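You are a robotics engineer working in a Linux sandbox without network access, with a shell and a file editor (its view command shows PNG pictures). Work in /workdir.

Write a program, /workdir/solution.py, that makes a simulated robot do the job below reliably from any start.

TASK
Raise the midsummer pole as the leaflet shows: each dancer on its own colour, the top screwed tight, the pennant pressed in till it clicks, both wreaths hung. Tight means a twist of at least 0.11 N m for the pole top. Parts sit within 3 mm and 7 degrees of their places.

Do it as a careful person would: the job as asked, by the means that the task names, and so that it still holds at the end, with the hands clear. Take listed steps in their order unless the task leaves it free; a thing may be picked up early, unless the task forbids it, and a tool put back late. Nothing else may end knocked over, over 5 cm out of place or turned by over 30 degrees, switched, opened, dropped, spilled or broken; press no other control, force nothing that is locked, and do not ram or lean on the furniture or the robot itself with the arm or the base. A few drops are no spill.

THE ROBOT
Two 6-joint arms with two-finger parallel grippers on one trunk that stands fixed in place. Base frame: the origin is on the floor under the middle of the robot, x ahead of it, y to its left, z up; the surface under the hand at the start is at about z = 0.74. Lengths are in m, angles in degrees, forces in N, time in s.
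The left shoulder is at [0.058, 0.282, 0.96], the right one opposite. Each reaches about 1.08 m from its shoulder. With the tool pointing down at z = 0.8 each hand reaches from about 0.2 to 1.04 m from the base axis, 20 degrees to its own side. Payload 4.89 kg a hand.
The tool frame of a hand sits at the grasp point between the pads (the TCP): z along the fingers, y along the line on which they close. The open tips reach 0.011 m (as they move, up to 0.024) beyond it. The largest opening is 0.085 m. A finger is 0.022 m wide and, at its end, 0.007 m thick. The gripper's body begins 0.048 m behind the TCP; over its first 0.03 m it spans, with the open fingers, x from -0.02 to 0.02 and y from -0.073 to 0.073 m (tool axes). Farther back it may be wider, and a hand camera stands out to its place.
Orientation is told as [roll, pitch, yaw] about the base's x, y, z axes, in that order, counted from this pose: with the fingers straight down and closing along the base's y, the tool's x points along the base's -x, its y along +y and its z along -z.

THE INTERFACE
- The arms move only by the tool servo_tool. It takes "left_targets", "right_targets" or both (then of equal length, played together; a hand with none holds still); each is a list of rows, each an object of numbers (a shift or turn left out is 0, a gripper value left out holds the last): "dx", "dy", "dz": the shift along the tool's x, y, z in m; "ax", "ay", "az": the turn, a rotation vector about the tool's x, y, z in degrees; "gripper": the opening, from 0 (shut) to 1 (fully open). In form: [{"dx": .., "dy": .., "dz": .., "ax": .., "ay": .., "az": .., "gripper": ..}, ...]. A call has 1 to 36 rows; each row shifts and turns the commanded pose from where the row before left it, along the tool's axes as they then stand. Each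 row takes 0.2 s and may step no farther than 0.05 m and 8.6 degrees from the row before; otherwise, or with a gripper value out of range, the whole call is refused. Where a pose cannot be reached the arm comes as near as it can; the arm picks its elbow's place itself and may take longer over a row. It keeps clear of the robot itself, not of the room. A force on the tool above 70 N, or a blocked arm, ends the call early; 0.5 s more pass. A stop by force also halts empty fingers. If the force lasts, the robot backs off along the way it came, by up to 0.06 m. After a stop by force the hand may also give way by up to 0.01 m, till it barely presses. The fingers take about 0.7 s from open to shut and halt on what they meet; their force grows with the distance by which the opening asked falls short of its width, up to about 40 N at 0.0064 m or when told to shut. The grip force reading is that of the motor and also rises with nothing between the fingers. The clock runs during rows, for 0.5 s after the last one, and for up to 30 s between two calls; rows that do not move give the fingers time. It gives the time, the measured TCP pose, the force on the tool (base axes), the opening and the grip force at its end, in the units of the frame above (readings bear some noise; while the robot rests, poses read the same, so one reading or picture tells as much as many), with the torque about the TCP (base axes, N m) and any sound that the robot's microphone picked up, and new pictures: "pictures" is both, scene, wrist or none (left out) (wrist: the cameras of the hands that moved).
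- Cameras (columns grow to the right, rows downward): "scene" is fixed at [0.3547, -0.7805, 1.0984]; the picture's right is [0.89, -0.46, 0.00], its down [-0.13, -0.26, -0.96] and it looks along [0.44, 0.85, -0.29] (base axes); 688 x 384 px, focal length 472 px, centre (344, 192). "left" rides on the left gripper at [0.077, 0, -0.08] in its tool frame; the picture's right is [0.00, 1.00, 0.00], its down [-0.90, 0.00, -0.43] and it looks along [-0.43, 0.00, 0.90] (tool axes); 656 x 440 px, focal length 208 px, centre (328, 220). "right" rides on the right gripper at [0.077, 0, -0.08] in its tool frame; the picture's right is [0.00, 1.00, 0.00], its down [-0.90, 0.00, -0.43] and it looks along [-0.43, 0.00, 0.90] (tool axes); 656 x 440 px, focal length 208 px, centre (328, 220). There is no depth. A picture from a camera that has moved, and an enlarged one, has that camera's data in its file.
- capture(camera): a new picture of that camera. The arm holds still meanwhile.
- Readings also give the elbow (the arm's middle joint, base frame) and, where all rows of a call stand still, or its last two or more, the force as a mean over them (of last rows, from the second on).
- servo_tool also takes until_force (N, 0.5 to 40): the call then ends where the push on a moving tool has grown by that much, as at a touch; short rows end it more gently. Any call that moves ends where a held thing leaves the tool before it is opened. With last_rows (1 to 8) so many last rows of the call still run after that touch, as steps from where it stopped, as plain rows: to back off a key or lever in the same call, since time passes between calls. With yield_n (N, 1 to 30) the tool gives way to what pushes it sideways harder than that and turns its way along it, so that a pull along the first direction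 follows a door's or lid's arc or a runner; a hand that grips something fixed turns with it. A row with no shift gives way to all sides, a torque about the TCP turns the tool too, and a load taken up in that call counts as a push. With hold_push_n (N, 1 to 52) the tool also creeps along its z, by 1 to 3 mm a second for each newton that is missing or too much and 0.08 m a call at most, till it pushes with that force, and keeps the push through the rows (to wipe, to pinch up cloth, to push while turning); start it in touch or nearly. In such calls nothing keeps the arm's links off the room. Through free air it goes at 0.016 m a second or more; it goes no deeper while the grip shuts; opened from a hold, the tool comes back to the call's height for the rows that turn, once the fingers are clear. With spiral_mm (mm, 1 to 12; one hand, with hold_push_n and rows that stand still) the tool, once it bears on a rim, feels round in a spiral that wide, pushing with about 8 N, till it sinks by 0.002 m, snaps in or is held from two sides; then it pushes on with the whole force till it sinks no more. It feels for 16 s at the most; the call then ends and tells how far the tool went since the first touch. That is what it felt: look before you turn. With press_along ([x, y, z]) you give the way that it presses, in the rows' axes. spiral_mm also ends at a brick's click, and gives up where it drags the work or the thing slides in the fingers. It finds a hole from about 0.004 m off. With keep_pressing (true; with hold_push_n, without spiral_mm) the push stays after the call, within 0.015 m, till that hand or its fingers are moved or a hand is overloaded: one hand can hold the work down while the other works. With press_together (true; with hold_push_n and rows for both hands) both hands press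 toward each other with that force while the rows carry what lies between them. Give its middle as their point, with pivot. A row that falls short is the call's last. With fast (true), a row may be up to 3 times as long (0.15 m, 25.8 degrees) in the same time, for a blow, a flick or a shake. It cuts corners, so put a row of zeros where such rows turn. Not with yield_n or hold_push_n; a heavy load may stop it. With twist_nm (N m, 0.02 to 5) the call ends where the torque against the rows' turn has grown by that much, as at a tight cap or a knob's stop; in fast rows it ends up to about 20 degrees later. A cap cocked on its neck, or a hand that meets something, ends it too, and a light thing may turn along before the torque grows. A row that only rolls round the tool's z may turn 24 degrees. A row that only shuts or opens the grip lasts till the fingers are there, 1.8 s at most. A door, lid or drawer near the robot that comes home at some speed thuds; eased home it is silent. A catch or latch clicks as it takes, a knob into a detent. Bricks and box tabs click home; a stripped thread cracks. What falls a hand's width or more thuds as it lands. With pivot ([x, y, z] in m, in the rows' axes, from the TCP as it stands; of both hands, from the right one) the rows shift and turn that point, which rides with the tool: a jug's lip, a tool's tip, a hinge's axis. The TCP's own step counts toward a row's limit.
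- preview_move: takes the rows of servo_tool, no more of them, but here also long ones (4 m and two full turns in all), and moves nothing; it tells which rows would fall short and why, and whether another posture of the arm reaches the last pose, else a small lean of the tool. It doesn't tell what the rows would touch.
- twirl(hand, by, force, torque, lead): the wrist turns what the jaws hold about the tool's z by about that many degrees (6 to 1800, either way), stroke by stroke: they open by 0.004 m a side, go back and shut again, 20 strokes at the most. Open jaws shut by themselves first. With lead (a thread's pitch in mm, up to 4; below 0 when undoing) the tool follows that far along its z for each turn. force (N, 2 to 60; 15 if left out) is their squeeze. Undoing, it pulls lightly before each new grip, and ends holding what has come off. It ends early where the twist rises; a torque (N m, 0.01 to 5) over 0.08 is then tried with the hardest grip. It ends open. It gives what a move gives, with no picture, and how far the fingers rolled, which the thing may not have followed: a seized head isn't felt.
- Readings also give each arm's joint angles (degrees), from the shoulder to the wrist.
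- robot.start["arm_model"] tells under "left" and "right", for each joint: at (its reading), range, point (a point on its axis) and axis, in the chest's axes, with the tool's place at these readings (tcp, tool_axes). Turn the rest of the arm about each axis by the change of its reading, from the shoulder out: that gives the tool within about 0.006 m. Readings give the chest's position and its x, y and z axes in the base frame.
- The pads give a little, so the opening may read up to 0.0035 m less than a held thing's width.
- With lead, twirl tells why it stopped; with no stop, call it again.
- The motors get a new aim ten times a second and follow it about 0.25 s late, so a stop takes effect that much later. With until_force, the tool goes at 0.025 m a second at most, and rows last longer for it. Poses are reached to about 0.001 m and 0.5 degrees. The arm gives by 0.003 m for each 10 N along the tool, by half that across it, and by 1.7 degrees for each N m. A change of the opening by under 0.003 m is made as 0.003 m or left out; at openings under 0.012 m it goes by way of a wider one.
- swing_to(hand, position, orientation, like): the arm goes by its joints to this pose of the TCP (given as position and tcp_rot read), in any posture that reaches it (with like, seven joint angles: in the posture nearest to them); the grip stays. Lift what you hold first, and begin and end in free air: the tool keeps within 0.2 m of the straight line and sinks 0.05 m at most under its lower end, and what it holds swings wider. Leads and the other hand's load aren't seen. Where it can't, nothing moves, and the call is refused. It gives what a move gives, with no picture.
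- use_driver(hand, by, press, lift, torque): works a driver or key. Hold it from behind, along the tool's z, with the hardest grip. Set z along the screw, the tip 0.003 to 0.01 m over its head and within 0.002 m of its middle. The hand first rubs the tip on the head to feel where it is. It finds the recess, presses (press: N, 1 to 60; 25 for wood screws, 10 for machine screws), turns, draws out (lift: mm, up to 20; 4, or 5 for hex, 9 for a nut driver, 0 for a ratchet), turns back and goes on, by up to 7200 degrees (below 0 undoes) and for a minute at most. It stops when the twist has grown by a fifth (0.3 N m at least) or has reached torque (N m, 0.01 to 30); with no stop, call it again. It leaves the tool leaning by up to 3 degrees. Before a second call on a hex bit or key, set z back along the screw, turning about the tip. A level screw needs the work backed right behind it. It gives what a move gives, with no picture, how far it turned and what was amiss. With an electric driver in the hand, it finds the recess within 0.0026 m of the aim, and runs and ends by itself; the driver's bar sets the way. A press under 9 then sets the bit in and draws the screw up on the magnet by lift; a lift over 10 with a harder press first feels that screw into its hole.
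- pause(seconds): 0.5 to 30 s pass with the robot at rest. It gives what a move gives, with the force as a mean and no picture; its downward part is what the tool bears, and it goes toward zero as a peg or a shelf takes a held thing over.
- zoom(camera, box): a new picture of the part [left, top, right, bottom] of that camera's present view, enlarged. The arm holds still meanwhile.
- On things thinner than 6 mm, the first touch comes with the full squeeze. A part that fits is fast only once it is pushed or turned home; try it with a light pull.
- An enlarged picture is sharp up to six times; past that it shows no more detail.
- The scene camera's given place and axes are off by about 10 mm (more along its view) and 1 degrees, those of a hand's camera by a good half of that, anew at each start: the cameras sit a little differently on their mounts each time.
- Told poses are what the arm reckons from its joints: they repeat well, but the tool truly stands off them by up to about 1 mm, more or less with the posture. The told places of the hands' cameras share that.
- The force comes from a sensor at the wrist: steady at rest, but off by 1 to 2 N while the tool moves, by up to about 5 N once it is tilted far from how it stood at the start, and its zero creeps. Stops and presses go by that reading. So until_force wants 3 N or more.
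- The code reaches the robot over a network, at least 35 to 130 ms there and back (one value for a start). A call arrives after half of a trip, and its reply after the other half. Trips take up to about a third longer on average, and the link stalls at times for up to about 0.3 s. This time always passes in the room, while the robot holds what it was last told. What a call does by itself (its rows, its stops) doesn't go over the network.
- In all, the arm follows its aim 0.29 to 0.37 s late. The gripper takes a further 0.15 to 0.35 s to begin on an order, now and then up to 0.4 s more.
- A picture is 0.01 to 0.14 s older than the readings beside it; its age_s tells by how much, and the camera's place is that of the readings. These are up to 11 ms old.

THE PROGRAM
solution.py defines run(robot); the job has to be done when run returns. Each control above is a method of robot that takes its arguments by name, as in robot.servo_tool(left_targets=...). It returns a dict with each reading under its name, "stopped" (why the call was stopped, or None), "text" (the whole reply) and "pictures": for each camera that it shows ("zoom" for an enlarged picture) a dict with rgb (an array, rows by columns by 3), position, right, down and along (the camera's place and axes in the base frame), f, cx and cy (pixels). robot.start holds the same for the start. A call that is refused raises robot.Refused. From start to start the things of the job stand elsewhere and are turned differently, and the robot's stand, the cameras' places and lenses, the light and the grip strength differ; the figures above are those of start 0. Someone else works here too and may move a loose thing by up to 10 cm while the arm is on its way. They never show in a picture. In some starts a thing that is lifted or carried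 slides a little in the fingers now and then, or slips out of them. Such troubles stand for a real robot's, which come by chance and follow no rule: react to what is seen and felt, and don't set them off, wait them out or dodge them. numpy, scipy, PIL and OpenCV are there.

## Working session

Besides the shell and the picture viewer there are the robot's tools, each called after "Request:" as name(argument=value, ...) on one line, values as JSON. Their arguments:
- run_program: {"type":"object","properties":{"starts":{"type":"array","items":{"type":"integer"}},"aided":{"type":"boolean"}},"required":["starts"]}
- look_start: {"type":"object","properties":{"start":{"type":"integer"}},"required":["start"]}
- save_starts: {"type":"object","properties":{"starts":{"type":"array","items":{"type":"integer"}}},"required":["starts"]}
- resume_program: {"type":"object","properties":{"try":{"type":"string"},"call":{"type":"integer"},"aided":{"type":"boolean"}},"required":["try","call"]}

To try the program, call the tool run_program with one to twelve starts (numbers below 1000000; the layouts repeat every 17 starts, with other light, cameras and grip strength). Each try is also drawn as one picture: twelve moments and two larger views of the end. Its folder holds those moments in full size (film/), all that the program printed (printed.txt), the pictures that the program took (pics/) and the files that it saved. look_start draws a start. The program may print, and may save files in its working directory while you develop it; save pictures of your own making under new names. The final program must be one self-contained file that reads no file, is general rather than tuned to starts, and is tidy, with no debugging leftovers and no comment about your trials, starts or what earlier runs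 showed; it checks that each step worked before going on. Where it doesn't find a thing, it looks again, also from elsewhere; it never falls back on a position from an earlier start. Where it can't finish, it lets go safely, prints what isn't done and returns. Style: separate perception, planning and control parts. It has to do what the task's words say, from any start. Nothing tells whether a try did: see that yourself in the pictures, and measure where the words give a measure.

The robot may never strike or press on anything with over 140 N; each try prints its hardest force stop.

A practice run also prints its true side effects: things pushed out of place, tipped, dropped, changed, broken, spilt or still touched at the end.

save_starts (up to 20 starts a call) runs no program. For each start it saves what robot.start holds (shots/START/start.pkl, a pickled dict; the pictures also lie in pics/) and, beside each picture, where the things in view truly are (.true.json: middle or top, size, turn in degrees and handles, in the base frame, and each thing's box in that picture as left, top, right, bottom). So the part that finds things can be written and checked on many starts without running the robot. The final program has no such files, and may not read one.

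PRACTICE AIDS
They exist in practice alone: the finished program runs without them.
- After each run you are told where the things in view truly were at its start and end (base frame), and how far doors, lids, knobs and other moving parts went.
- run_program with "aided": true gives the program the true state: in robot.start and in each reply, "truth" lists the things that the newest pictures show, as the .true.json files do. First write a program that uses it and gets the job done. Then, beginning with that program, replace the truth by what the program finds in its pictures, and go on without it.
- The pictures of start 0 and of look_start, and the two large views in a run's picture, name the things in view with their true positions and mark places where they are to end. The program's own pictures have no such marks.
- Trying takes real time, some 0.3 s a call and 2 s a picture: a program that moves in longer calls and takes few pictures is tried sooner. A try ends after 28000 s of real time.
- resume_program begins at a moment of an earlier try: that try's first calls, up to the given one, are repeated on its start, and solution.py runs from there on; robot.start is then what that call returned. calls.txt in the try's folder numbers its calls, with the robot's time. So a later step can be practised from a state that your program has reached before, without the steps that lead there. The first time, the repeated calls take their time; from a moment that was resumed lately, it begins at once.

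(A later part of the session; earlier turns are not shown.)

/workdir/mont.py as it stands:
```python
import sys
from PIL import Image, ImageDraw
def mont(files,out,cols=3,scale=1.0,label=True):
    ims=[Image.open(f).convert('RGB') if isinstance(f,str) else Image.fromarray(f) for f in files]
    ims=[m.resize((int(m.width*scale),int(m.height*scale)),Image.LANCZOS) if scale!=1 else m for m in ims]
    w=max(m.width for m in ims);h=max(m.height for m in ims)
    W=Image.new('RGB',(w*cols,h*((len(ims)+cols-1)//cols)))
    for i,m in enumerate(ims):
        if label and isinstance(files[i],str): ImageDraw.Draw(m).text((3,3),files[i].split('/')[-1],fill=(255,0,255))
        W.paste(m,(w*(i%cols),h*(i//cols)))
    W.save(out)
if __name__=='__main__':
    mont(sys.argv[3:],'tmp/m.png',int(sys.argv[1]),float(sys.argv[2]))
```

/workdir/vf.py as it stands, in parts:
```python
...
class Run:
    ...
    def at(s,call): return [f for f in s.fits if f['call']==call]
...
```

View /workdir/tmp/m.png

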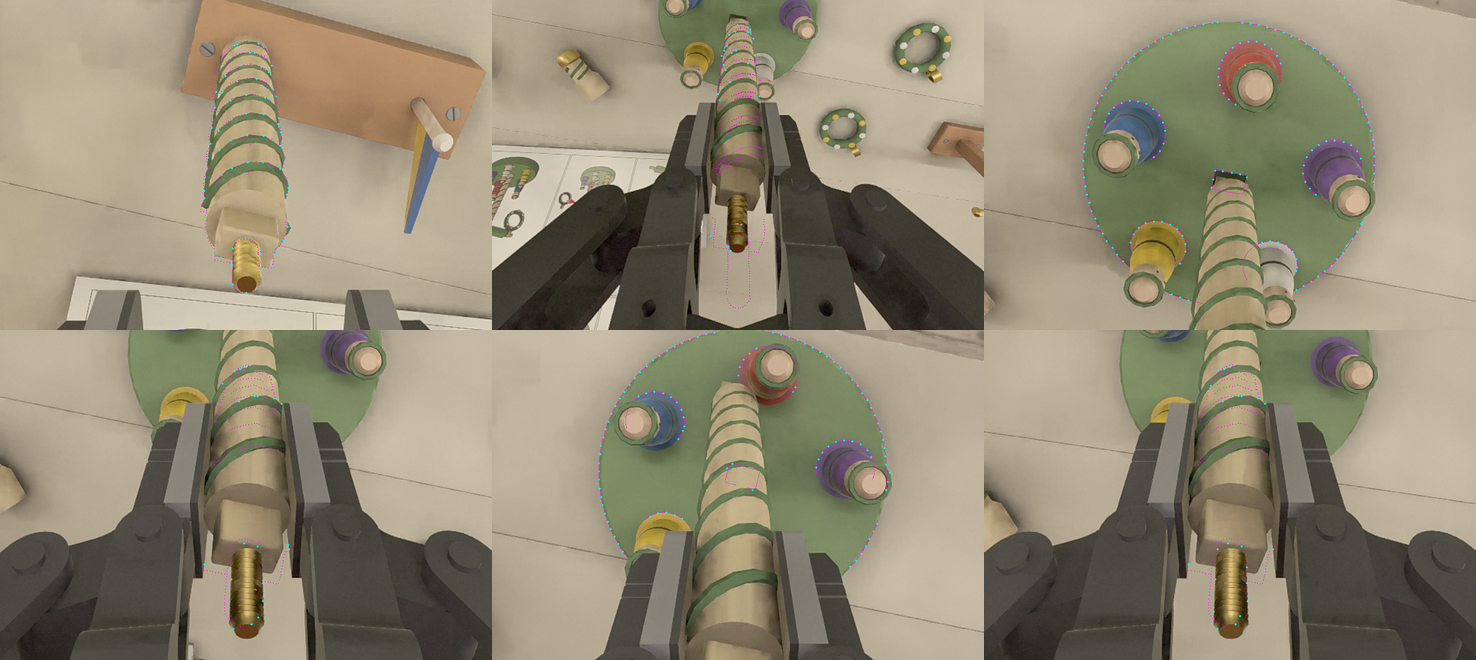

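```bash
cd /workdir && for s in 1 3 5; do grep "fit_in pole" -A26 runs/015_start$s/trace.txt | cut -c1-150 | grep -v "travel\|grasp\|lift\|!!"; done; grep "fit_in pole" -A16 runs/015_start0/trace.txt | grep slid | cut -c1-150
```

```text
 250  557.0 fit_in pole carry(0.1 right w20 c0.0 tilt0 sp16 goal[719 19 744])
 256  571.4     ~ level pole sup 0.76 sc 0.94 at [810.5 -189.5 747.2] d [0.2 0.3 -0.0] [0.1 -0.1 -0.9]
 258  578.5     feel [0.1 0.1 -79.9]  -> 0 at[810.7 -190.1 897.2] F[0.7 -0.4 0.7] M[0.07 0.09 0.00] w36.7
 259  580.0     shut ->  at[810.6 -190.0 897.4] F[0.2 -0.4 0.9] M[0.11 0.05 0.00] w20.3
 260  582.6     feel [0.0 0.0 33.5]  -> 0 at[810.3 -190.2 930.2] F[0.2 0.3 -0.3] M[-0.02 0.02 0.01] w20.3
 260  582.6   insert right  [719.3 19.6 893.9]
 263  589.5     ~ firm pole sup 0.59 sc 0.61 at [720.1 17.8 786.0] d [-0.2 -0.8 0.0] [0.2 0.0 0.0]
 263  589.5     ~ slid pole sup 0.58 sc 0.59 at [720.1 17.4 787.0] d [-0.1 -1.2 -1.0] [0.4 -0.2 -1.4]
 263  589.5     ~ slid pole sup 0.59 sc 0.61 at [720.3 17.8 786.8] d [-20.2 -0.8 0.7] [0.2 -8.3 -0.4]
 263  589.5     ~ slid pole sup 0.26 sc 0.58 at [732.1 20.0 787.0] d [7.6 -0.6 0.4] [0.2 3.0 -0.5]
 263  589.5     ~ slid pole sup 0.22 sc 0.48 at [689.4 15.4 790.2] d [-18.4 2.2 4.3] [-0.6 -6.9 1.3]
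 263  589.5     ~ slid pole sup 0.16 sc 0.51 at [773.4 27.8 796.8] d [-5.5 -0.2 -1.9] [0.0 -2.1 0.2]
 264  589.5     ~ level foot sup 0.69 sc 0.98 at [719.1 18.0 739.6] d [0.1 -1.2 0.0] [-0.0 0.0 -0.2]
 266  592.6     ~ firm pole sup 0.58 sc 0.60 at [720.3 16.8 767.4] d [-0.0 0.0 -0.0] [-0.0 0.0 0.0]
 266  592.6     ~ slid pole sup 0.58 sc 0.60 at [719.9 16.7 767.6] d [0.4 0.0 -0.2] [0.0 0.2 -0.3]
 266  592.6     ~ slid pole sup 0.62 sc 0.60 at [719.9 16.7 767.9] d [-19.5 0.0 0.9] [-0.0 -7.9 -1.3]
 266  592.6     ~ slid pole sup 0.22 sc 0.56 at [742.8 22.3 768.9] d [-3.2 1.8 -0.0] [-0.6 -0.9 -0.1]
 266  592.6     ~ slid pole sup 0.19 sc 0.53 at [697.0 13.6 768.9] d [-25.3 0.7 7.1] [-0.4 -10.5 -0.1]
 266  592.6     ~ slid pole sup 0.12 sc 0.50 at [769.2 25.1 776.1] d [-0.7 0.2 0.1] [-0.0 -0.4 -0.0]
 267  592.6     ~ level foot sup 0.76 sc 0.98 at [718.9 18.0 739.6] d [-0.2 -0.0 0.0] [-0.0 0.0 0.1]
 271  599.2     trim [719.5 18.7 914.8] ->  err[0.0 -0.2 0.4] 0.4
 272  602.4     feel [-0.1 -0.1 -24.5]  0.002 -> 1 at[719.4 18.4 895.5] F[0.9 0.2 1.0] M[0.02 0.03 0.02] w20.3
 193  453.3 fit_in pole carry(0.2 right w20 c0.0 tilt0 sp16 goal[771 -49 745])
 198  465.8     ~ level pole sup 0.81 sc 0.91 at [811.2 -289.5 746.3] d [0.1 2.0 -0.0] [-0.0 -0.0 0.6]
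 200  472.8     feel [-0.0 -0.1 -79.9]  -> 0 at[810.6 -289.0 895.7] F[0.8 0.1 1.1] M[-0.02 0.10 0.02] w35.8
 201  474.2     shut ->  at[810.5 -289.0 895.8] F[0.9 0.1 1.2] M[-0.01 0.10 0.02] w20.8
 202  476.7     feel [0.0 0.0 33.5]  -> 0 at[810.5 -289.1 929.2] F[0.8 -0.2 -0.6] M[0.03 0.11 -0.02] w20.8
 202  476.7   insert right  [770.5 -49.4 894.5]
 205  483.9     ~ firm pole sup 0.56 sc 0.60 at [770.2 -48.4 786.9] d [-0.1 0.7 -0.0] [-0.1 0.1 0.0]
 205  483.9     ~ slid pole sup 0.53 sc 0.60 at [769.1 -48.2 787.9] d [1.0 1.1 -1.0] [-0.3 0.3 -0.8]
 205  483.9     ~ slid pole sup 0.55 sc 0.60 at [769.4 -48.4 788.0] d [-19.2 0.9 0.3] [-0.4 -7.7 -1.8]
 205  483.9     ~ slid pole sup 0.22 sc 0.57 at [782.8 -45.0 787.2] d [6.8 1.4 1.0] [-0.4 3.6 -0.5]
 205  483.9     ~ slid pole sup 0.20 sc 0.48 at [736.5 -58.3 791.9] d [-14.0 -2.0 3.7] [0.6 -5.8 -0.4]
 205  483.9     ~ slid pole sup 0.21 sc 0.48 at [824.3 -36.1 798.8] d [-6.6 1.6 -3.4] [-0.4 -3.0 -0.6]
 206  483.9     ~ level foot sup 0.99 sc 0.97 at [769.6 -50.0 740.1] d [-0.9 -0.6 -0.1] [0.0 0.1 -0.0]
 208  487.0     ~ firm pole sup 0.58 sc 0.61 at [770.1 -50.2 768.3] d [-0.1 -0.3 -0.0] [0.2 0.0 0.0]
 208  487.0     ~ slid pole sup 0.56 sc 0.60 at [769.7 -50.1 768.8] d [0.2 -0.1 -0.5] [-0.0 0.0 0.2]
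 208  487.0     ~ slid pole sup 0.51 sc 0.61 at [769.6 -50.5 768.7] d [-19.5 -0.5 1.1] [0.2 -7.9 -0.7]
 208  487.0     ~ slid pole sup 0.26 sc 0.58 at [777.5 -48.2 769.3] d [12.1 0.1 0.3] [0.0 5.0 0.2]
 208  487.0     ~ slid pole sup 0.22 sc 0.50 at [734.4 -57.6 772.7] d [-12.6 -0.1 4.4] [-0.1 -5.3 -0.1]
 208  487.0     ~ slid pole sup 0.18 sc 0.48 at [827.5 -38.8 782.3] d [-9.7 -1.1 -5.6] [0.2 -4.3 0.6]
 209  487.0     ~ level foot sup 0.99 sc 0.97 at [769.8 -50.1 740.1] d [0.1 -0.2 0.0] [-0.0 0.0 -0.0]
 213  493.7     trim [769.3 -50.2 914.6] ->  err[-0.0 -0.4 0.7] 0.2
 214  495.3     feel [-0.1 -0.0 -24.5]  0.002 -> 1 at[769.6 -50.0 910.8] F[0.7 -0.1 1.5] M[0.03 0.03 0.02] w20.8
 209  463.4 fit_in pole carry(0.1 right w20 c0.0 tilt0 sp16 goal[721 20 744])
 215  477.7     ~ level pole sup 0.79 sc 0.93 at [810.7 -290.0 746.6] d [0.4 0.2 -0.0] [0.0 -0.1 1.7]
 217  484.5     feel [0.1 0.0 -79.9]  -> 0 at[810.4 -290.2 897.0] F[-0.1 0.4 0.1] M[-0.06 -0.02 0.01] w36.4
 218  486.1     shut ->  at[810.4 -290.2 897.0] F[0.3 0.4 -0.1] M[-0.08 0.03 0.01] w20.4
 219  488.6     feel [0.0 0.0 33.5]  -> 0 at[810.3 -290.3 930.2] F[0.1 0.5 -0.3] M[-0.07 0.01 -0.01] w20.4
 219  488.6   insert right  [720.4 20.5 894.3]
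 222  496.4     ~ firm pole sup 0.66 sc 0.67 at [719.8 20.9 786.6] d [0.0 0.5 -0.0] [-0.2 0.0 -0.0]
 222  496.4     ~ slid pole sup 0.71 sc 0.66 at [719.0 20.6 786.4] d [0.9 0.4 0.2] [-0.2 0.5 0.0]
 222  496.4     ~ slid pole sup 0.62 sc 0.67 at [719.3 20.9 786.4] d [-19.4 0.6 1.5] [-0.2 -7.7 0.5]
 222  496.4     ~ slid pole sup 0.26 sc 0.66 at [738.9 23.9 787.9] d [0.5 -0.5 0.1] [0.1 1.1 0.4]
 222  496.4     ~ slid pole sup 0.19 sc 0.57 at [687.0 12.2 790.2] d [-15.1 -1.3 5.0] [0.3 -6.6 -0.5]
 222  496.4     ~ slid pole sup 0.15 sc 0.56 at [770.3 31.8 796.6] d [-2.7 0.9 -1.5] [-0.2 -1.9 -0.6]
 223  496.4     ~ level foot sup 0.99 sc 0.98 at [720.5 19.9 740.0] d [-0.2 -0.5 0.0] [-0.0 -0.0 -0.0]
 225  499.4     ~ firm pole sup 0.66 sc 0.65 at [720.4 19.9 767.7] d [-0.0 -0.0 -0.0] [-0.0 0.0 0.0]
 225  499.4     ~ slid pole sup 0.65 sc 0.65 at [720.1 19.8 767.6] d [0.3 -0.1 0.1] [0.0 0.2 0.5]
 225  499.4     ~ slid pole sup 0.65 sc 0.65 at [719.5 19.6 767.3] d [-18.9 -0.2 1.7] [0.0 -7.4 0.2]
 225  499.4     ~ slid pole sup 0.23 sc 0.63 at [734.3 23.2 769.4] d [5.6 0.3 -0.3] [-0.1 2.2 0.1]
 225  499.4     ~ slid pole sup 0.13 sc 0.54 at [684.3 13.4 771.9] d [-12.2 0.9 4.4] [-0.4 -5.3 0.4]
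 225  499.4     ~ slid pole sup 0.17 sc 0.54 at [772.2 30.8 776.6] d [-4.1 -0.1 -0.3] [0.0 -2.0 0.0]
 226  499.4     ~ level foot sup 1.00 sc 0.98 at [720.4 20.1 740.0] d [-0.1 0.2 0.0] [-0.0 -0.0 -0.0]
 230  505.6     trim [719.9 20.3 915.4] ->  err[0.4 -0.7 0.4] 0.3
 231  507.2     feel [0.0 -0.0 -24.5]  0.002 -> 1 at[720.4 20.0 911.4] F[-0.1 0.0 0.8] M[-0.02 0.02 0.01] w20.4
 200  474.0     ~ slid pole sup 0.39 sc 0.50 at [709.7 69.6 789.5] d [-0.6 -0.6 -2.2] [0.2 0.7 -0.5]
 200  474.0     ~ slid pole sup 0.37 sc 0.50 at [709.7 69.6 789.4] d [-20.5 -0.6 -0.8] [0.2 -7.3 -0.6]
 200  474.0     ~ slid pole sup 0.22 sc 0.70 at [749.6 79.2 792.6] d [-21.7 0.8 -4.1] [-0.2 -9.9 -0.8]
 200  474.0     ~ slid pole sup 0.18 sc 0.49 at [671.4 62.3 794.4] d [-10.5 0.1 1.6] [0.2 -3.5 0.5]
 200  474.0     ~ slid pole sup 0.28 sc 0.70 at [759.6 80.8 796.5] d [-2.8 0.2 -0.7] [-0.2 -1.3 -0.2]
```

```bash
cd /workdir && python - <<'EOF'
from vf import *
for s in (0,1,3,5):
    R=Run(f'015_start{s}'); out=[]
    for c in sorted({f['call'] for f in R.fits}):
        fs=R.at(c)
        if len(fs)>1 and fs[0]['name']!='foot': out.append('%d:%s %.2f/%.2f'%(c+1,fs[0]['name'][:4],fs[0]['sup'],max(f['sup'] for f in fs[1:])))
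    print(s,' '.join(out))
EOF
grep -h "find pole" runs/015_start*/trace.txt; grep "fit_in crossbar" -A200 runs/015_start1/trace.txt | grep -v "slid\|travel\|grasp\|lift\|!!" | cut -c1-150 | head -64
```

```text
0 69:blue 0.38/0.49 72:blue 0.36/0.51 93:whit 0.47/0.60 96:whit 0.55/0.55 111:red  0.45/0.56 114:red  0.61/0.54 134:yell 0.46/0.59 137:yell 0.63/0.63 160:purp 0.27/0.48 163:purp 0.49/0.50 182:left 0.94/0.95 200:pole 0.10/0.39 204:pole 0.24/0.38 213:pole 0.18/0.38 222:pole 0.29/0.30 229:pole 0.26/0.38 239:pole 0.22/0.54
1 54:cros 0.92/0.93 84:blue 0.31/0.45 87:blue 0.47/0.44 108:yell 0.27/0.36 111:yell 0.27/0.43 130:red  0.34/0.48 133:red  0.48/0.53 151:whit 0.43/0.53 154:whit 0.37/0.49 174:purp 0.28/0.60 178:purp 0.60/0.59 187:purp 0.58/0.57 197:purp 0.61/0.61 205:purp 0.60/0.60 226:top 0.72/0.74 245:righ 0.48/0.88 263:pole 0.59/0.59 266:pole 0.58/0.62 284:cros 0.93/0.95 289:cros 0.90/0.89 306:top 0.51/0.54 309:top 0.40/0.41
3 58:cros 0.96/0.96 89:whit 0.38/0.50 92:whit 0.37/0.47 111:blue 0.45/0.55 114:blue 0.43/0.54 134:red  0.26/0.42 137:red  0.41/0.42 157:yell 0.27/0.45 160:yell 0.46/0.48 180:purp 0.29/0.44 184:purp 0.43/0.46 205:pole 0.56/0.55 208:pole 0.58/0.56 217:pole 0.62/0.61 226:pole 0.58/0.52 235:pole 0.58/0.56 244:pole 0.57/0.58 253:pole 0.56/0.56 262:pole 0.54/0.54 270:pole 0.50/0.56
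5 67:blue 0.43/0.58 70:blue 0.55/0.55 91:purp 0.39/0.41 94:purp 0.37/0.45 110:whit 0.34/0.40 113:whit 0.35/0.49 132:red  0.61/0.70 135:red  0.67/0.77 155:yell 0.31/0.39 158:yell 0.28/0.39 168:yell 0.40/0.41 188:left 0.85/0.91 204:righ 0.68/0.97 222:pole 0.66/0.71 225:pole 0.66/0.65 234:pole 0.64/0.69 243:pole 0.67/0.70 252:pole 0.68/0.70 261:pole 0.68/0.69 270:pole 0.72/0.62 279:pole 0.68/0.65 288:pole 0.68/0.59
  44  132.3     ~ find pole sup 0.60 sc 0.87 at [810.2 -290.2 842.3] yaw 94 zz 1.00
  44  129.7     ~ find pole sup 0.81 sc 0.91 at [810.2 -189.8 842.9] yaw 94 zz 1.00
  46  135.8     ~ find pole sup 0.56 sc 0.86 at [811.2 -291.4 842.0] yaw 117 zz 1.00
  44  131.3     ~ find pole sup 0.59 sc 0.89 at [810.3 -290.2 842.4] yaw 95 zz 1.00
 275  607.2 fit_in crossbar carry(0.5 right w20 c0.0 tilt0 sp16 goal[720 18 912])
 278  614.5     ~ level crossbar sup 0.95 sc 0.96 at [680.1 -300.7 740.8] d [-0.3 -0.2 0.0] [-0.0 0.0 0.1]
 280  619.5     feel [-0.1 -0.0 -50.0]  -> 0 at[680.5 -300.9 768.0] F[0.8 0.3 0.7] M[-0.04 0.11 0.00] w36.0
 281  620.9     shut ->  at[680.4 -300.9 768.1] F[0.8 0.2 1.1] M[0.00 0.14 0.00] w20.0
 282  623.7     feel [0.0 0.0 40.0]  -> 0 at[680.8 -300.9 808.1] F[0.6 -0.2 -0.1] M[0.05 0.08 0.01] w20.0
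 282  623.7   insert right  [719.8 18.2 937.9]
 284  630.5     ~ firm crossbar sup 0.93 sc 0.90 at [720.5 19.2 960.5] d [-0.4 -0.3 0.0] [-0.2 -0.1 -0.3]
 285  630.5     ~ level foot sup 0.80 sc 0.96 at [719.2 17.9 739.7] d [0.2 -0.2 0.0] [-0.0 0.1 -0.1]
 287  633.4     ~ seat pole sup 0.77 sc 0.93 at [719.6 19.1 744.2] d [-0.7 1.0 0.0] [0.1 -0.0 -0.0]
 289  635.9     ~ firm crossbar sup 0.90 sc 0.89 at [719.2 18.4 941.9] d [-0.0 0.0 0.0] [-0.1 -0.0 0.0]
 291  639.3     trim [719.3 18.4 965.9] ->  err[0.2 0.1 -0.0] 0.2
 292  643.1     feel [0.0 0.1 -31.0]  0.002 -> 1 at[719.5 18.5 940.3] F[0.8 -0.3 1.7] M[0.05 0.15 0.03] w20.0
 292  643.1   release right 0.05 0.0279
 295  647.3   ~ seat crossbar sup 0.94 sc 0.95 at [719.5 18.5 911.7] d [0.0 -0.2 0.0] [0.6 -0.0 0.1]
 295  647.3 fit_in top carry(0.8 right w26 c0.0 tilt0 sp16 goal[719 19 927])
 299  655.7     ~ level top sup 0.83 sc 0.93 at [711.5 -179.8 740.8] d [0.2 0.0 -0.0] [0.0 -0.0 -0.0]
 301  661.6     feel [0.0 0.0 -64.0]  -> 0 at[711.4 -180.2 768.5] F[1.7 -0.6 0.3] M[0.09 0.27 0.00] w42.5
 302  663.2     shut ->  at[711.4 -180.2 768.4] F[1.6 -0.5 0.4] M[0.07 0.24 0.00] w25.9
 303  665.5     feel [0.0 0.0 30.0]  -> 0 at[711.1 -180.1 798.2] F[0.4 -0.2 -0.7] M[0.02 0.05 0.00] w25.9
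 303  665.5   insert right  [719.4 18.6 955.9]
 306  672.3     ~ firm top sup 0.51 sc 0.75 at [719.6 18.0 960.8] d [-0.3 -0.4 -0.0] [-0.2 -0.0 -0.0]
 307  672.3     ~ level foot sup 0.85 sc 0.98 at [719.2 17.8 739.7] d [0.1 -0.1 0.0] [0.0 0.0 0.1]
 309  675.6     ~ firm top sup 0.40 sc 0.74 at [719.2 18.2 941.9] d [0.0 0.0 -0.0] [-0.1 0.0 -0.0]
 310  675.6     ~ seat pole sup 0.81 sc 0.93 at [720.1 18.8 744.2] d [0.4 -0.2 -0.0] [0.0 -0.2 0.1]
 312  680.5     trim [718.7 18.1 966.3] ->  err[0.2 -0.3 -0.1] 0.2
 313  682.9     feel [0.1 0.0 -15.3]  0.002 -> 1 at[718.3 17.6 956.5] F[1.0 -0.8 1.1] M[0.15 0.10 0.02] w25.9
 313  682.9   release right 0.064 0.0339
 316  687.7   ~ seat top sup 0.79 sc 0.91 at [720.0 18.7 927.4] d [0.6 0.4 0.0] [-0.1 0.3 0.0]
 316  687.7 tighten
 319  697.0     ~ level foot sup 0.57 sc 0.97 at [719.2 18.0 739.7] d [-0.0 0.2 0.0] [0.0 0.0 -0.2]
 320  697.0     ~ seat pole sup 0.31 sc 0.54 at [719.3 19.1 744.2] d [-0.7 0.1 0.0] [-0.2 -0.2 -0.4]
 322  703.3     feel [44.1 26.7 -18.4]  -> 0 at[709.2 12.9 863.3] F[-1.3 4.3 1.0] M[-0.22 -0.01 -0.63] w36.7
 323  704.9     shut ->  at[709.2 12.8 863.4] F[-1.5 4.4 1.5] M[-0.25 0.00 -0.65] w20.9
 327  713.9   ~ seat top sup 0.78 sc 0.88 at [719.0 20.4 927.4] d [-1.0 1.5 0.0] [0.0 -0.1 -0.0]
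 328  716.6   trim [718.6 20.4 1020.0] ->  err[0.0 -0.0 -0.2] 0.3
 329  720.5   feel [0.4 -0.0 -64.0]  -> 0 at[718.7 20.2 956.1] F[1.4 -0.8 -0.1] M[0.11 0.21 0.04] w34.4
 330  721.9   shut ->  at[718.8 20.2 956.2] F[1.3 -0.5 -0.1] M[0.11 0.16 0.03] w23.9
 331  722.9   roll_by -0.1  -> 0 roll 160 at[718.8 20.2 956.1] F[1.3 -0.8 2.2] M[0.14 0.18 0.03] w23.9
 333  725.5   roll_by -320.1  -> 0 roll 175 at[718.2 21.2 954.8] F[0.5 -1.0 -0.6] M[0.14 0.06 0.03] w34.0
 335  728.7 Traceback (most recent call last):
  File "solution.py", line 2053, in run
    try: _run(_Rec(robot))
         ~~~~^^^^^^^^^^^^^
  File "solution.py", line 1978, in run
    Job(robot).carry_out()
    ~~~~~~~~~~~~~~~~~~~~^^
  File "solution.py", line 1973, in carry_out
    self.advance()
    ~~~~~~~~~~~~^^
  File "solution.py", line 1951, in advance
    return self.tighten()
           ~~~~~~~~~~~~^^
  File "solution.py", line 2011, in g
    try: out = f(self, *a, **k)
               ~^^^^^^^^^^^^^^^
  File "solution.py", line 1915, in tighten
    hand.trim(pose(place - min(THREAD_START, LEAD * turned_by / 360) * axis, axes_from(-axis, hand.aim[:3, 1])))
    ~~~~~~~~~^^^^^^^^^^^^^^^^^^^^^^^^^^^^^^^^^^^^^^^^^^^^^^^^^^^^^^^^^^^^^^^^^^^^^^^^^^^^^^^^^^^^^^^^^^^^^^^^^^^
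  File "solution.py", line 2011, in g
    try: out = f(self, *a, **k)
               ~^^^^^^^^^^^^^^^
  File "solution.py", line 1558, in trim
    self.play([goal @ inverse(self.tool) @ self.aim] * 2)
    ~~~~~~~~~^^^^^^^^^^^^^^^^^^^^^^^^^^^^^^^^^^^^^^^^^^^^
```

```bash
cd /workdir && grep -h "w 0.02[2-6]" runs/009_start0/printed.txt | cut -c1-150 | head -5; grep "fit_in purple" -A72 runs/015_start1/trace.txt | grep -v "travel\|grasp\|lift\|!!" | awk '!/slid/ || !s[$1]++' | cut -c1-150 | head -34;  grep "set_aside right wreath" -A18 runs/015_start1/trace.txt | grep -v "travel\|grasp\|lift\|!!" | awk '!/slid/ || !s[$1]++' | cut -c1-150; python vf.py 015_start1 174:1 178:0 179 245:0 245:1 306:0
```

```text
gripped [0.6996, -0.2194, 0.7693] [0.2, -0.1, -0.1] F [-0.4, -0.3, 0.5] M [0.06, -0.05, 0.0] w 0.0259 39.7 | []
down 0.9533 [0.7868, 0.0442, 0.957] [0.0, -0.2, -0.1] F [-0.1, 0.1, 1.0] M [0.05, -0.03, 0.01] w 0.0259 40.0 | ["stopped in row 9 (right hand): the fo
push [0.7871, 0.044, 0.957] [0.1, -0.2, -0.1] F [-0.6, 0.0, 5.4] M [0.06, 0.02, 0.01] w 0.0259 39.9 | []
turn [0.7871, 0.0437, 0.9567] [0.4, 0.1, -89.9] F [-0.4, 0.1, 3.8] M [-0.06, -0.11, 0.01] w 0.0259 40.0 | []
turn [0.7878, 0.0426, 0.9564] [0.0, 0.3, -151.8] F [0.1, 0.1, 5.2] M [-0.08, -0.15, 0.0] w 0.0259 39.6 | ['right hand out of reach, approached as far 
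 163  384.7 fit_in purple dancer carry(2.3 left w23 c1.5 tilt30 sp16 goal[737 -31 762])
 167  393.4     ~ level purple dancer sup 0.78 sc 0.97 at [784.6 397.1 740.7] d [-1.3 0.0 -0.0] [-0.0 -0.0 -0.0]
 169  399.2     feel [26.8 -0.0 -46.3]  -> 0 at[775.3 396.7 772.7] F[0.6 -1.2 0.9] M[0.16 0.14 0.09] w39.2
 170  400.7     shut ->  at[775.3 396.7 772.7] F[0.9 -1.6 0.8] M[0.20 0.17 0.11] w22.3
 171  403.1     feel [0.0 0.0 30.0]  -> 0 at[775.5 396.7 802.2] F[1.8 -1.6 -0.5] M[0.21 0.20 0.11] w22.3
 171  403.1   insert left  [728.2 -30.7 793.9]
 174  411.4     ~ firm purple dancer sup 0.28 sc 0.71 at [736.4 -30.4 796.9] d [0.3 0.1 0.0] [-0.6 0.0 0.4]
 174  411.4     ~ slid purple dancer sup 0.57 sc 0.71 at [739.7 -30.6 796.0] d [-2.2 -0.1 2.4] [-0.2 -1.1 0.1]
 175  411.4     ~ level foot sup 0.80 sc 0.97 at [720.2 19.4 739.9] d [-0.6 -0.3 -0.1] [-0.0 0.0 -0.0]
 178  415.7     ~ firm purple dancer sup 0.60 sc 0.66 at [735.8 -30.7 777.7] d [-0.1 0.0 0.0] [-0.1 -0.0 0.1]
 178  415.7     ~ slid purple dancer sup 0.54 sc 0.68 at [736.1 -30.8 777.6] d [-0.4 -0.0 0.2] [-0.0 -0.1 0.0]
 179  415.7     ~ level foot sup 0.72 sc 0.97 at [720.4 19.1 739.8] d [0.2 -0.3 -0.1] [-0.2 -0.1 -0.1]
 183  422.3     trim [724.3 -31.3 808.3] ->  err[-0.2 0.6 -0.2] 0.3
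 184  424.1     feel [-0.0 -0.1 -17.0]  0.002 -> 1 at[724.9 -31.0 802.3] F[1.5 -1.4 0.0] M[0.18 0.20 0.08] w22.3
 187  428.1     ~ firm purple dancer sup 0.58 sc 0.65 at [736.2 -30.9 778.2] d [0.1 0.1 0.0] [-0.1 -0.1 0.0]
 187  428.1     ~ slid purple dancer sup 0.56 sc 0.65 at [736.6 -31.0 778.3] d [-0.2 0.0 0.1] [-0.1 -0.7 0.1]
 188  428.1     ~ level foot sup 0.78 sc 0.97 at [719.7 19.6 739.7] d [-0.7 0.6 -0.1] [0.1 0.0 -0.3]
 192  434.6     trim [723.5 -30.9 808.2] ->  err[0.1 -0.3 -0.4] 0.4
 193  436.3     feel [-0.0 -0.0 -17.0]  0.002 -> 1 at[723.3 -31.4 802.2] F[1.5 -1.9 0.3] M[0.24 0.21 0.11] w22.3
 197  441.5     ~ firm purple dancer sup 0.61 sc 0.67 at [735.5 -30.9 777.6] d [-0.0 -0.0 0.0] [0.0 -0.1 -0.0]
 197  441.5     ~ slid purple dancer sup 0.61 sc 0.66 at [735.7 -30.9 777.7] d [-0.3 -0.1 0.0] [0.0 -0.8 0.0]
 198  441.5     ~ level foot sup 0.77 sc 0.97 at [718.9 19.4 739.6] d [-0.8 -0.2 -0.1] [0.0 0.0 -0.7]
 201  446.8     trim [721.3 -31.3 808.1] ->  err[0.1 0.0 0.2] 0.2
 202  448.4     feel [-0.0 -0.0 -17.0]  0.002 -> 1 at[721.9 -31.5 804.6] F[1.7 -2.1 1.5] M[0.25 0.21 0.14] w22.3
 205  452.3     ~ firm purple dancer sup 0.60 sc 0.65 at [733.4 -31.6 777.4] d [0.1 -0.0 0.0] [0.1 -0.0 -0.1]
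 205  452.3     ~ slid purple dancer sup 0.59 sc 0.66 at [733.7 -31.7 777.5] d [-0.2 -0.1 -0.0] [0.0 -0.9 -0.0]
 206  452.3     ~ level foot sup 0.78 sc 0.97 at [719.0 19.2 739.6] d [0.1 -0.2 -0.1] [-0.0 -0.0 -0.1]
 210  458.8     trim [723.0 -31.6 808.1] ->  err[0.1 -0.5 0.9] 0.4
 211  461.5     feel [-0.0 -0.0 -17.0]  0.002 -> 1 at[723.2 -31.7 794.7] F[2.3 -1.8 1.5] M[0.23 0.29 0.12] w22.3
 211  461.5   release left 0.05349 0.0308
 214  465.7   ~ seat purple dancer sup 0.90 sc 0.96 at [733.0 -32.0 761.6] d [-0.9 -0.4 -0.0] [0.1 0.1 -0.0]
 214  465.7 set_aside top carry(3.6 right w26 c2.0 tilt48 sp16 goal[710 -180 741])
 220  483.4     ~ level top sup 0.93 sc 0.95 at [934.8 -35.1 755.0] d [-0.1 -0.1 0.0] [-0.0 0.0 0.4]
 222  489.4     feel [32.4 -19.8 -36.6]  -> 0 at[912.7 -21.7 768.3] F[-0.6 4.3 2.8] M[-0.19 0.18 -0.34] w42.5
 232  512.4 set_aside right wreath carry(2.1 left w56 c1.0 tilt86 sp16 goal[705 246 748])
 237  527.1     ~ level right wreath sup 0.62 sc 0.89 at [867.4 595.9 748.4] d [2.5 1.5 -0.0] [0.0 0.0 -0.1]
 240  533.9     feel [-0.0 0.0 -50.0]  -> 0 at[867.2 595.8 763.0] F[0.8 -0.3 -0.6] M[0.04 0.11 0.02] w72.7
 241  536.2     shut ->  at[867.1 595.8 763.2] F[0.7 -0.2 -0.5] M[0.02 0.08 0.02] w55.6
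 242  538.6     feel [0.0 0.0 30.0]  -> 0 at[867.0 595.8 792.6] F[0.4 -0.2 -1.6] M[0.04 0.06 -0.01] w55.6
 245  548.0   ~ firm right wreath sup 0.48 sc 0.91 at [705.1 246.4 772.7] d [0.0 -0.0 0.0] [-0.3 0.0 0.7]
 245  548.0   ~ slid right wreath sup 0.87 sc 0.94 at [705.9 246.1 770.6] d [-0.9 -0.2 2.1] [1.0 1.0 0.1]
 247  552.8   feel [-0.0 -0.0 -14.0]  0.002 -> 1 at[704.7 245.6 763.3] F[0.3 -0.4 0.0] M[0.06 0.03 0.03] w55.6
 247  552.8   release left 0.05 0.064
 250  557.0   ~ level right wreath sup 0.68 sc 0.93 at [704.8 245.8 748.4] d [-0.6 -0.5 -0.0] [-0.0 0.0 -0.4]
```

View /workdir/tmp/m.png

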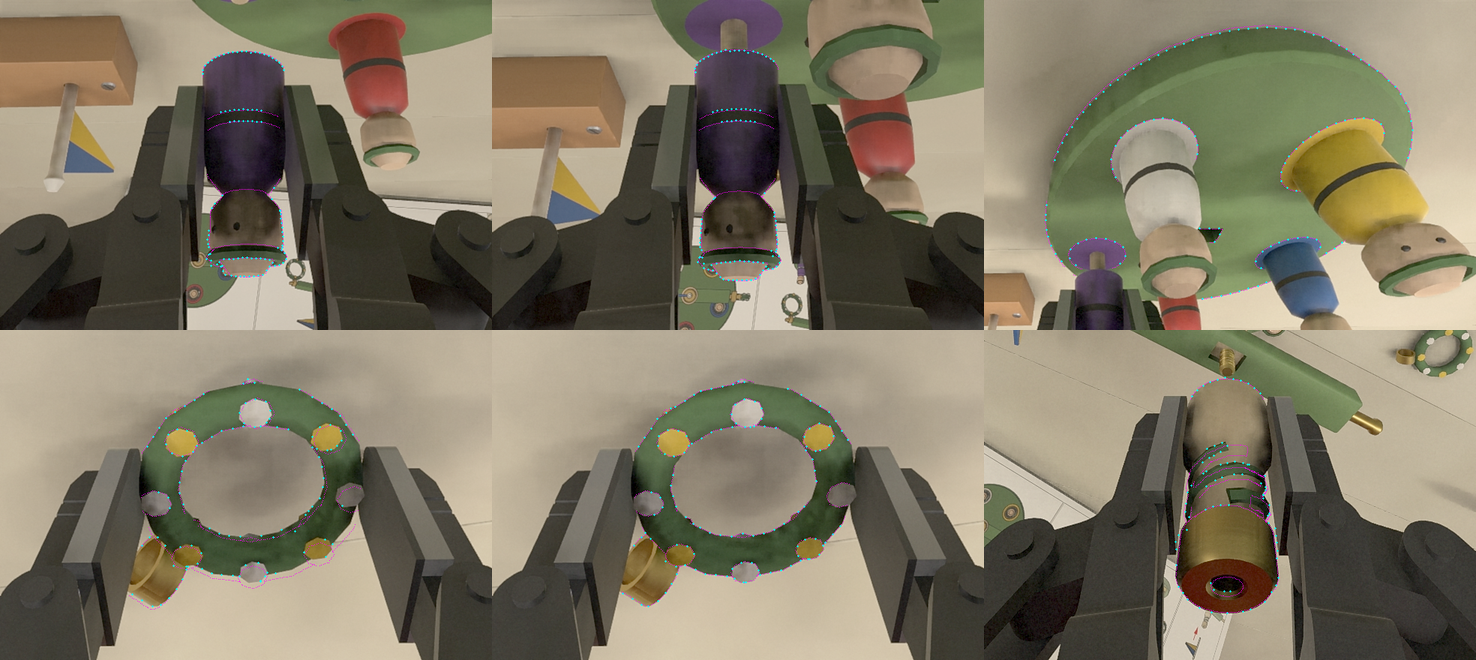

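```bash
cd /workdir && wc -l src/* && cat build.sh
```

```text
  111 src/a_geometry.py
   98 src/b_mesh.py
  169 src/c2_table.py
  111 src/c_parts.py
  137 src/d2_sight.py
  380 src/d_vision.py
  455 src/e_plan.py
  120 src/f_control.py
  397 src/g_job.py
 1978 total
#!/bin/bash
# build.sh [dev]: concatenates the sources into solution.py
cd /workdir
cat src/a_geometry.py src/b_mesh.py src/c_parts.py src/c2_table.py src/d_vision.py src/d2_sight.py src/e_plan.py src/f_control.py src/g_job.py > solution.py
[ "$1" = dev ] && cat dev_tail.py >> solution.py
python -c "import solution" && (python -m pyflakes solution.py 2>/dev/null | head; true)
```

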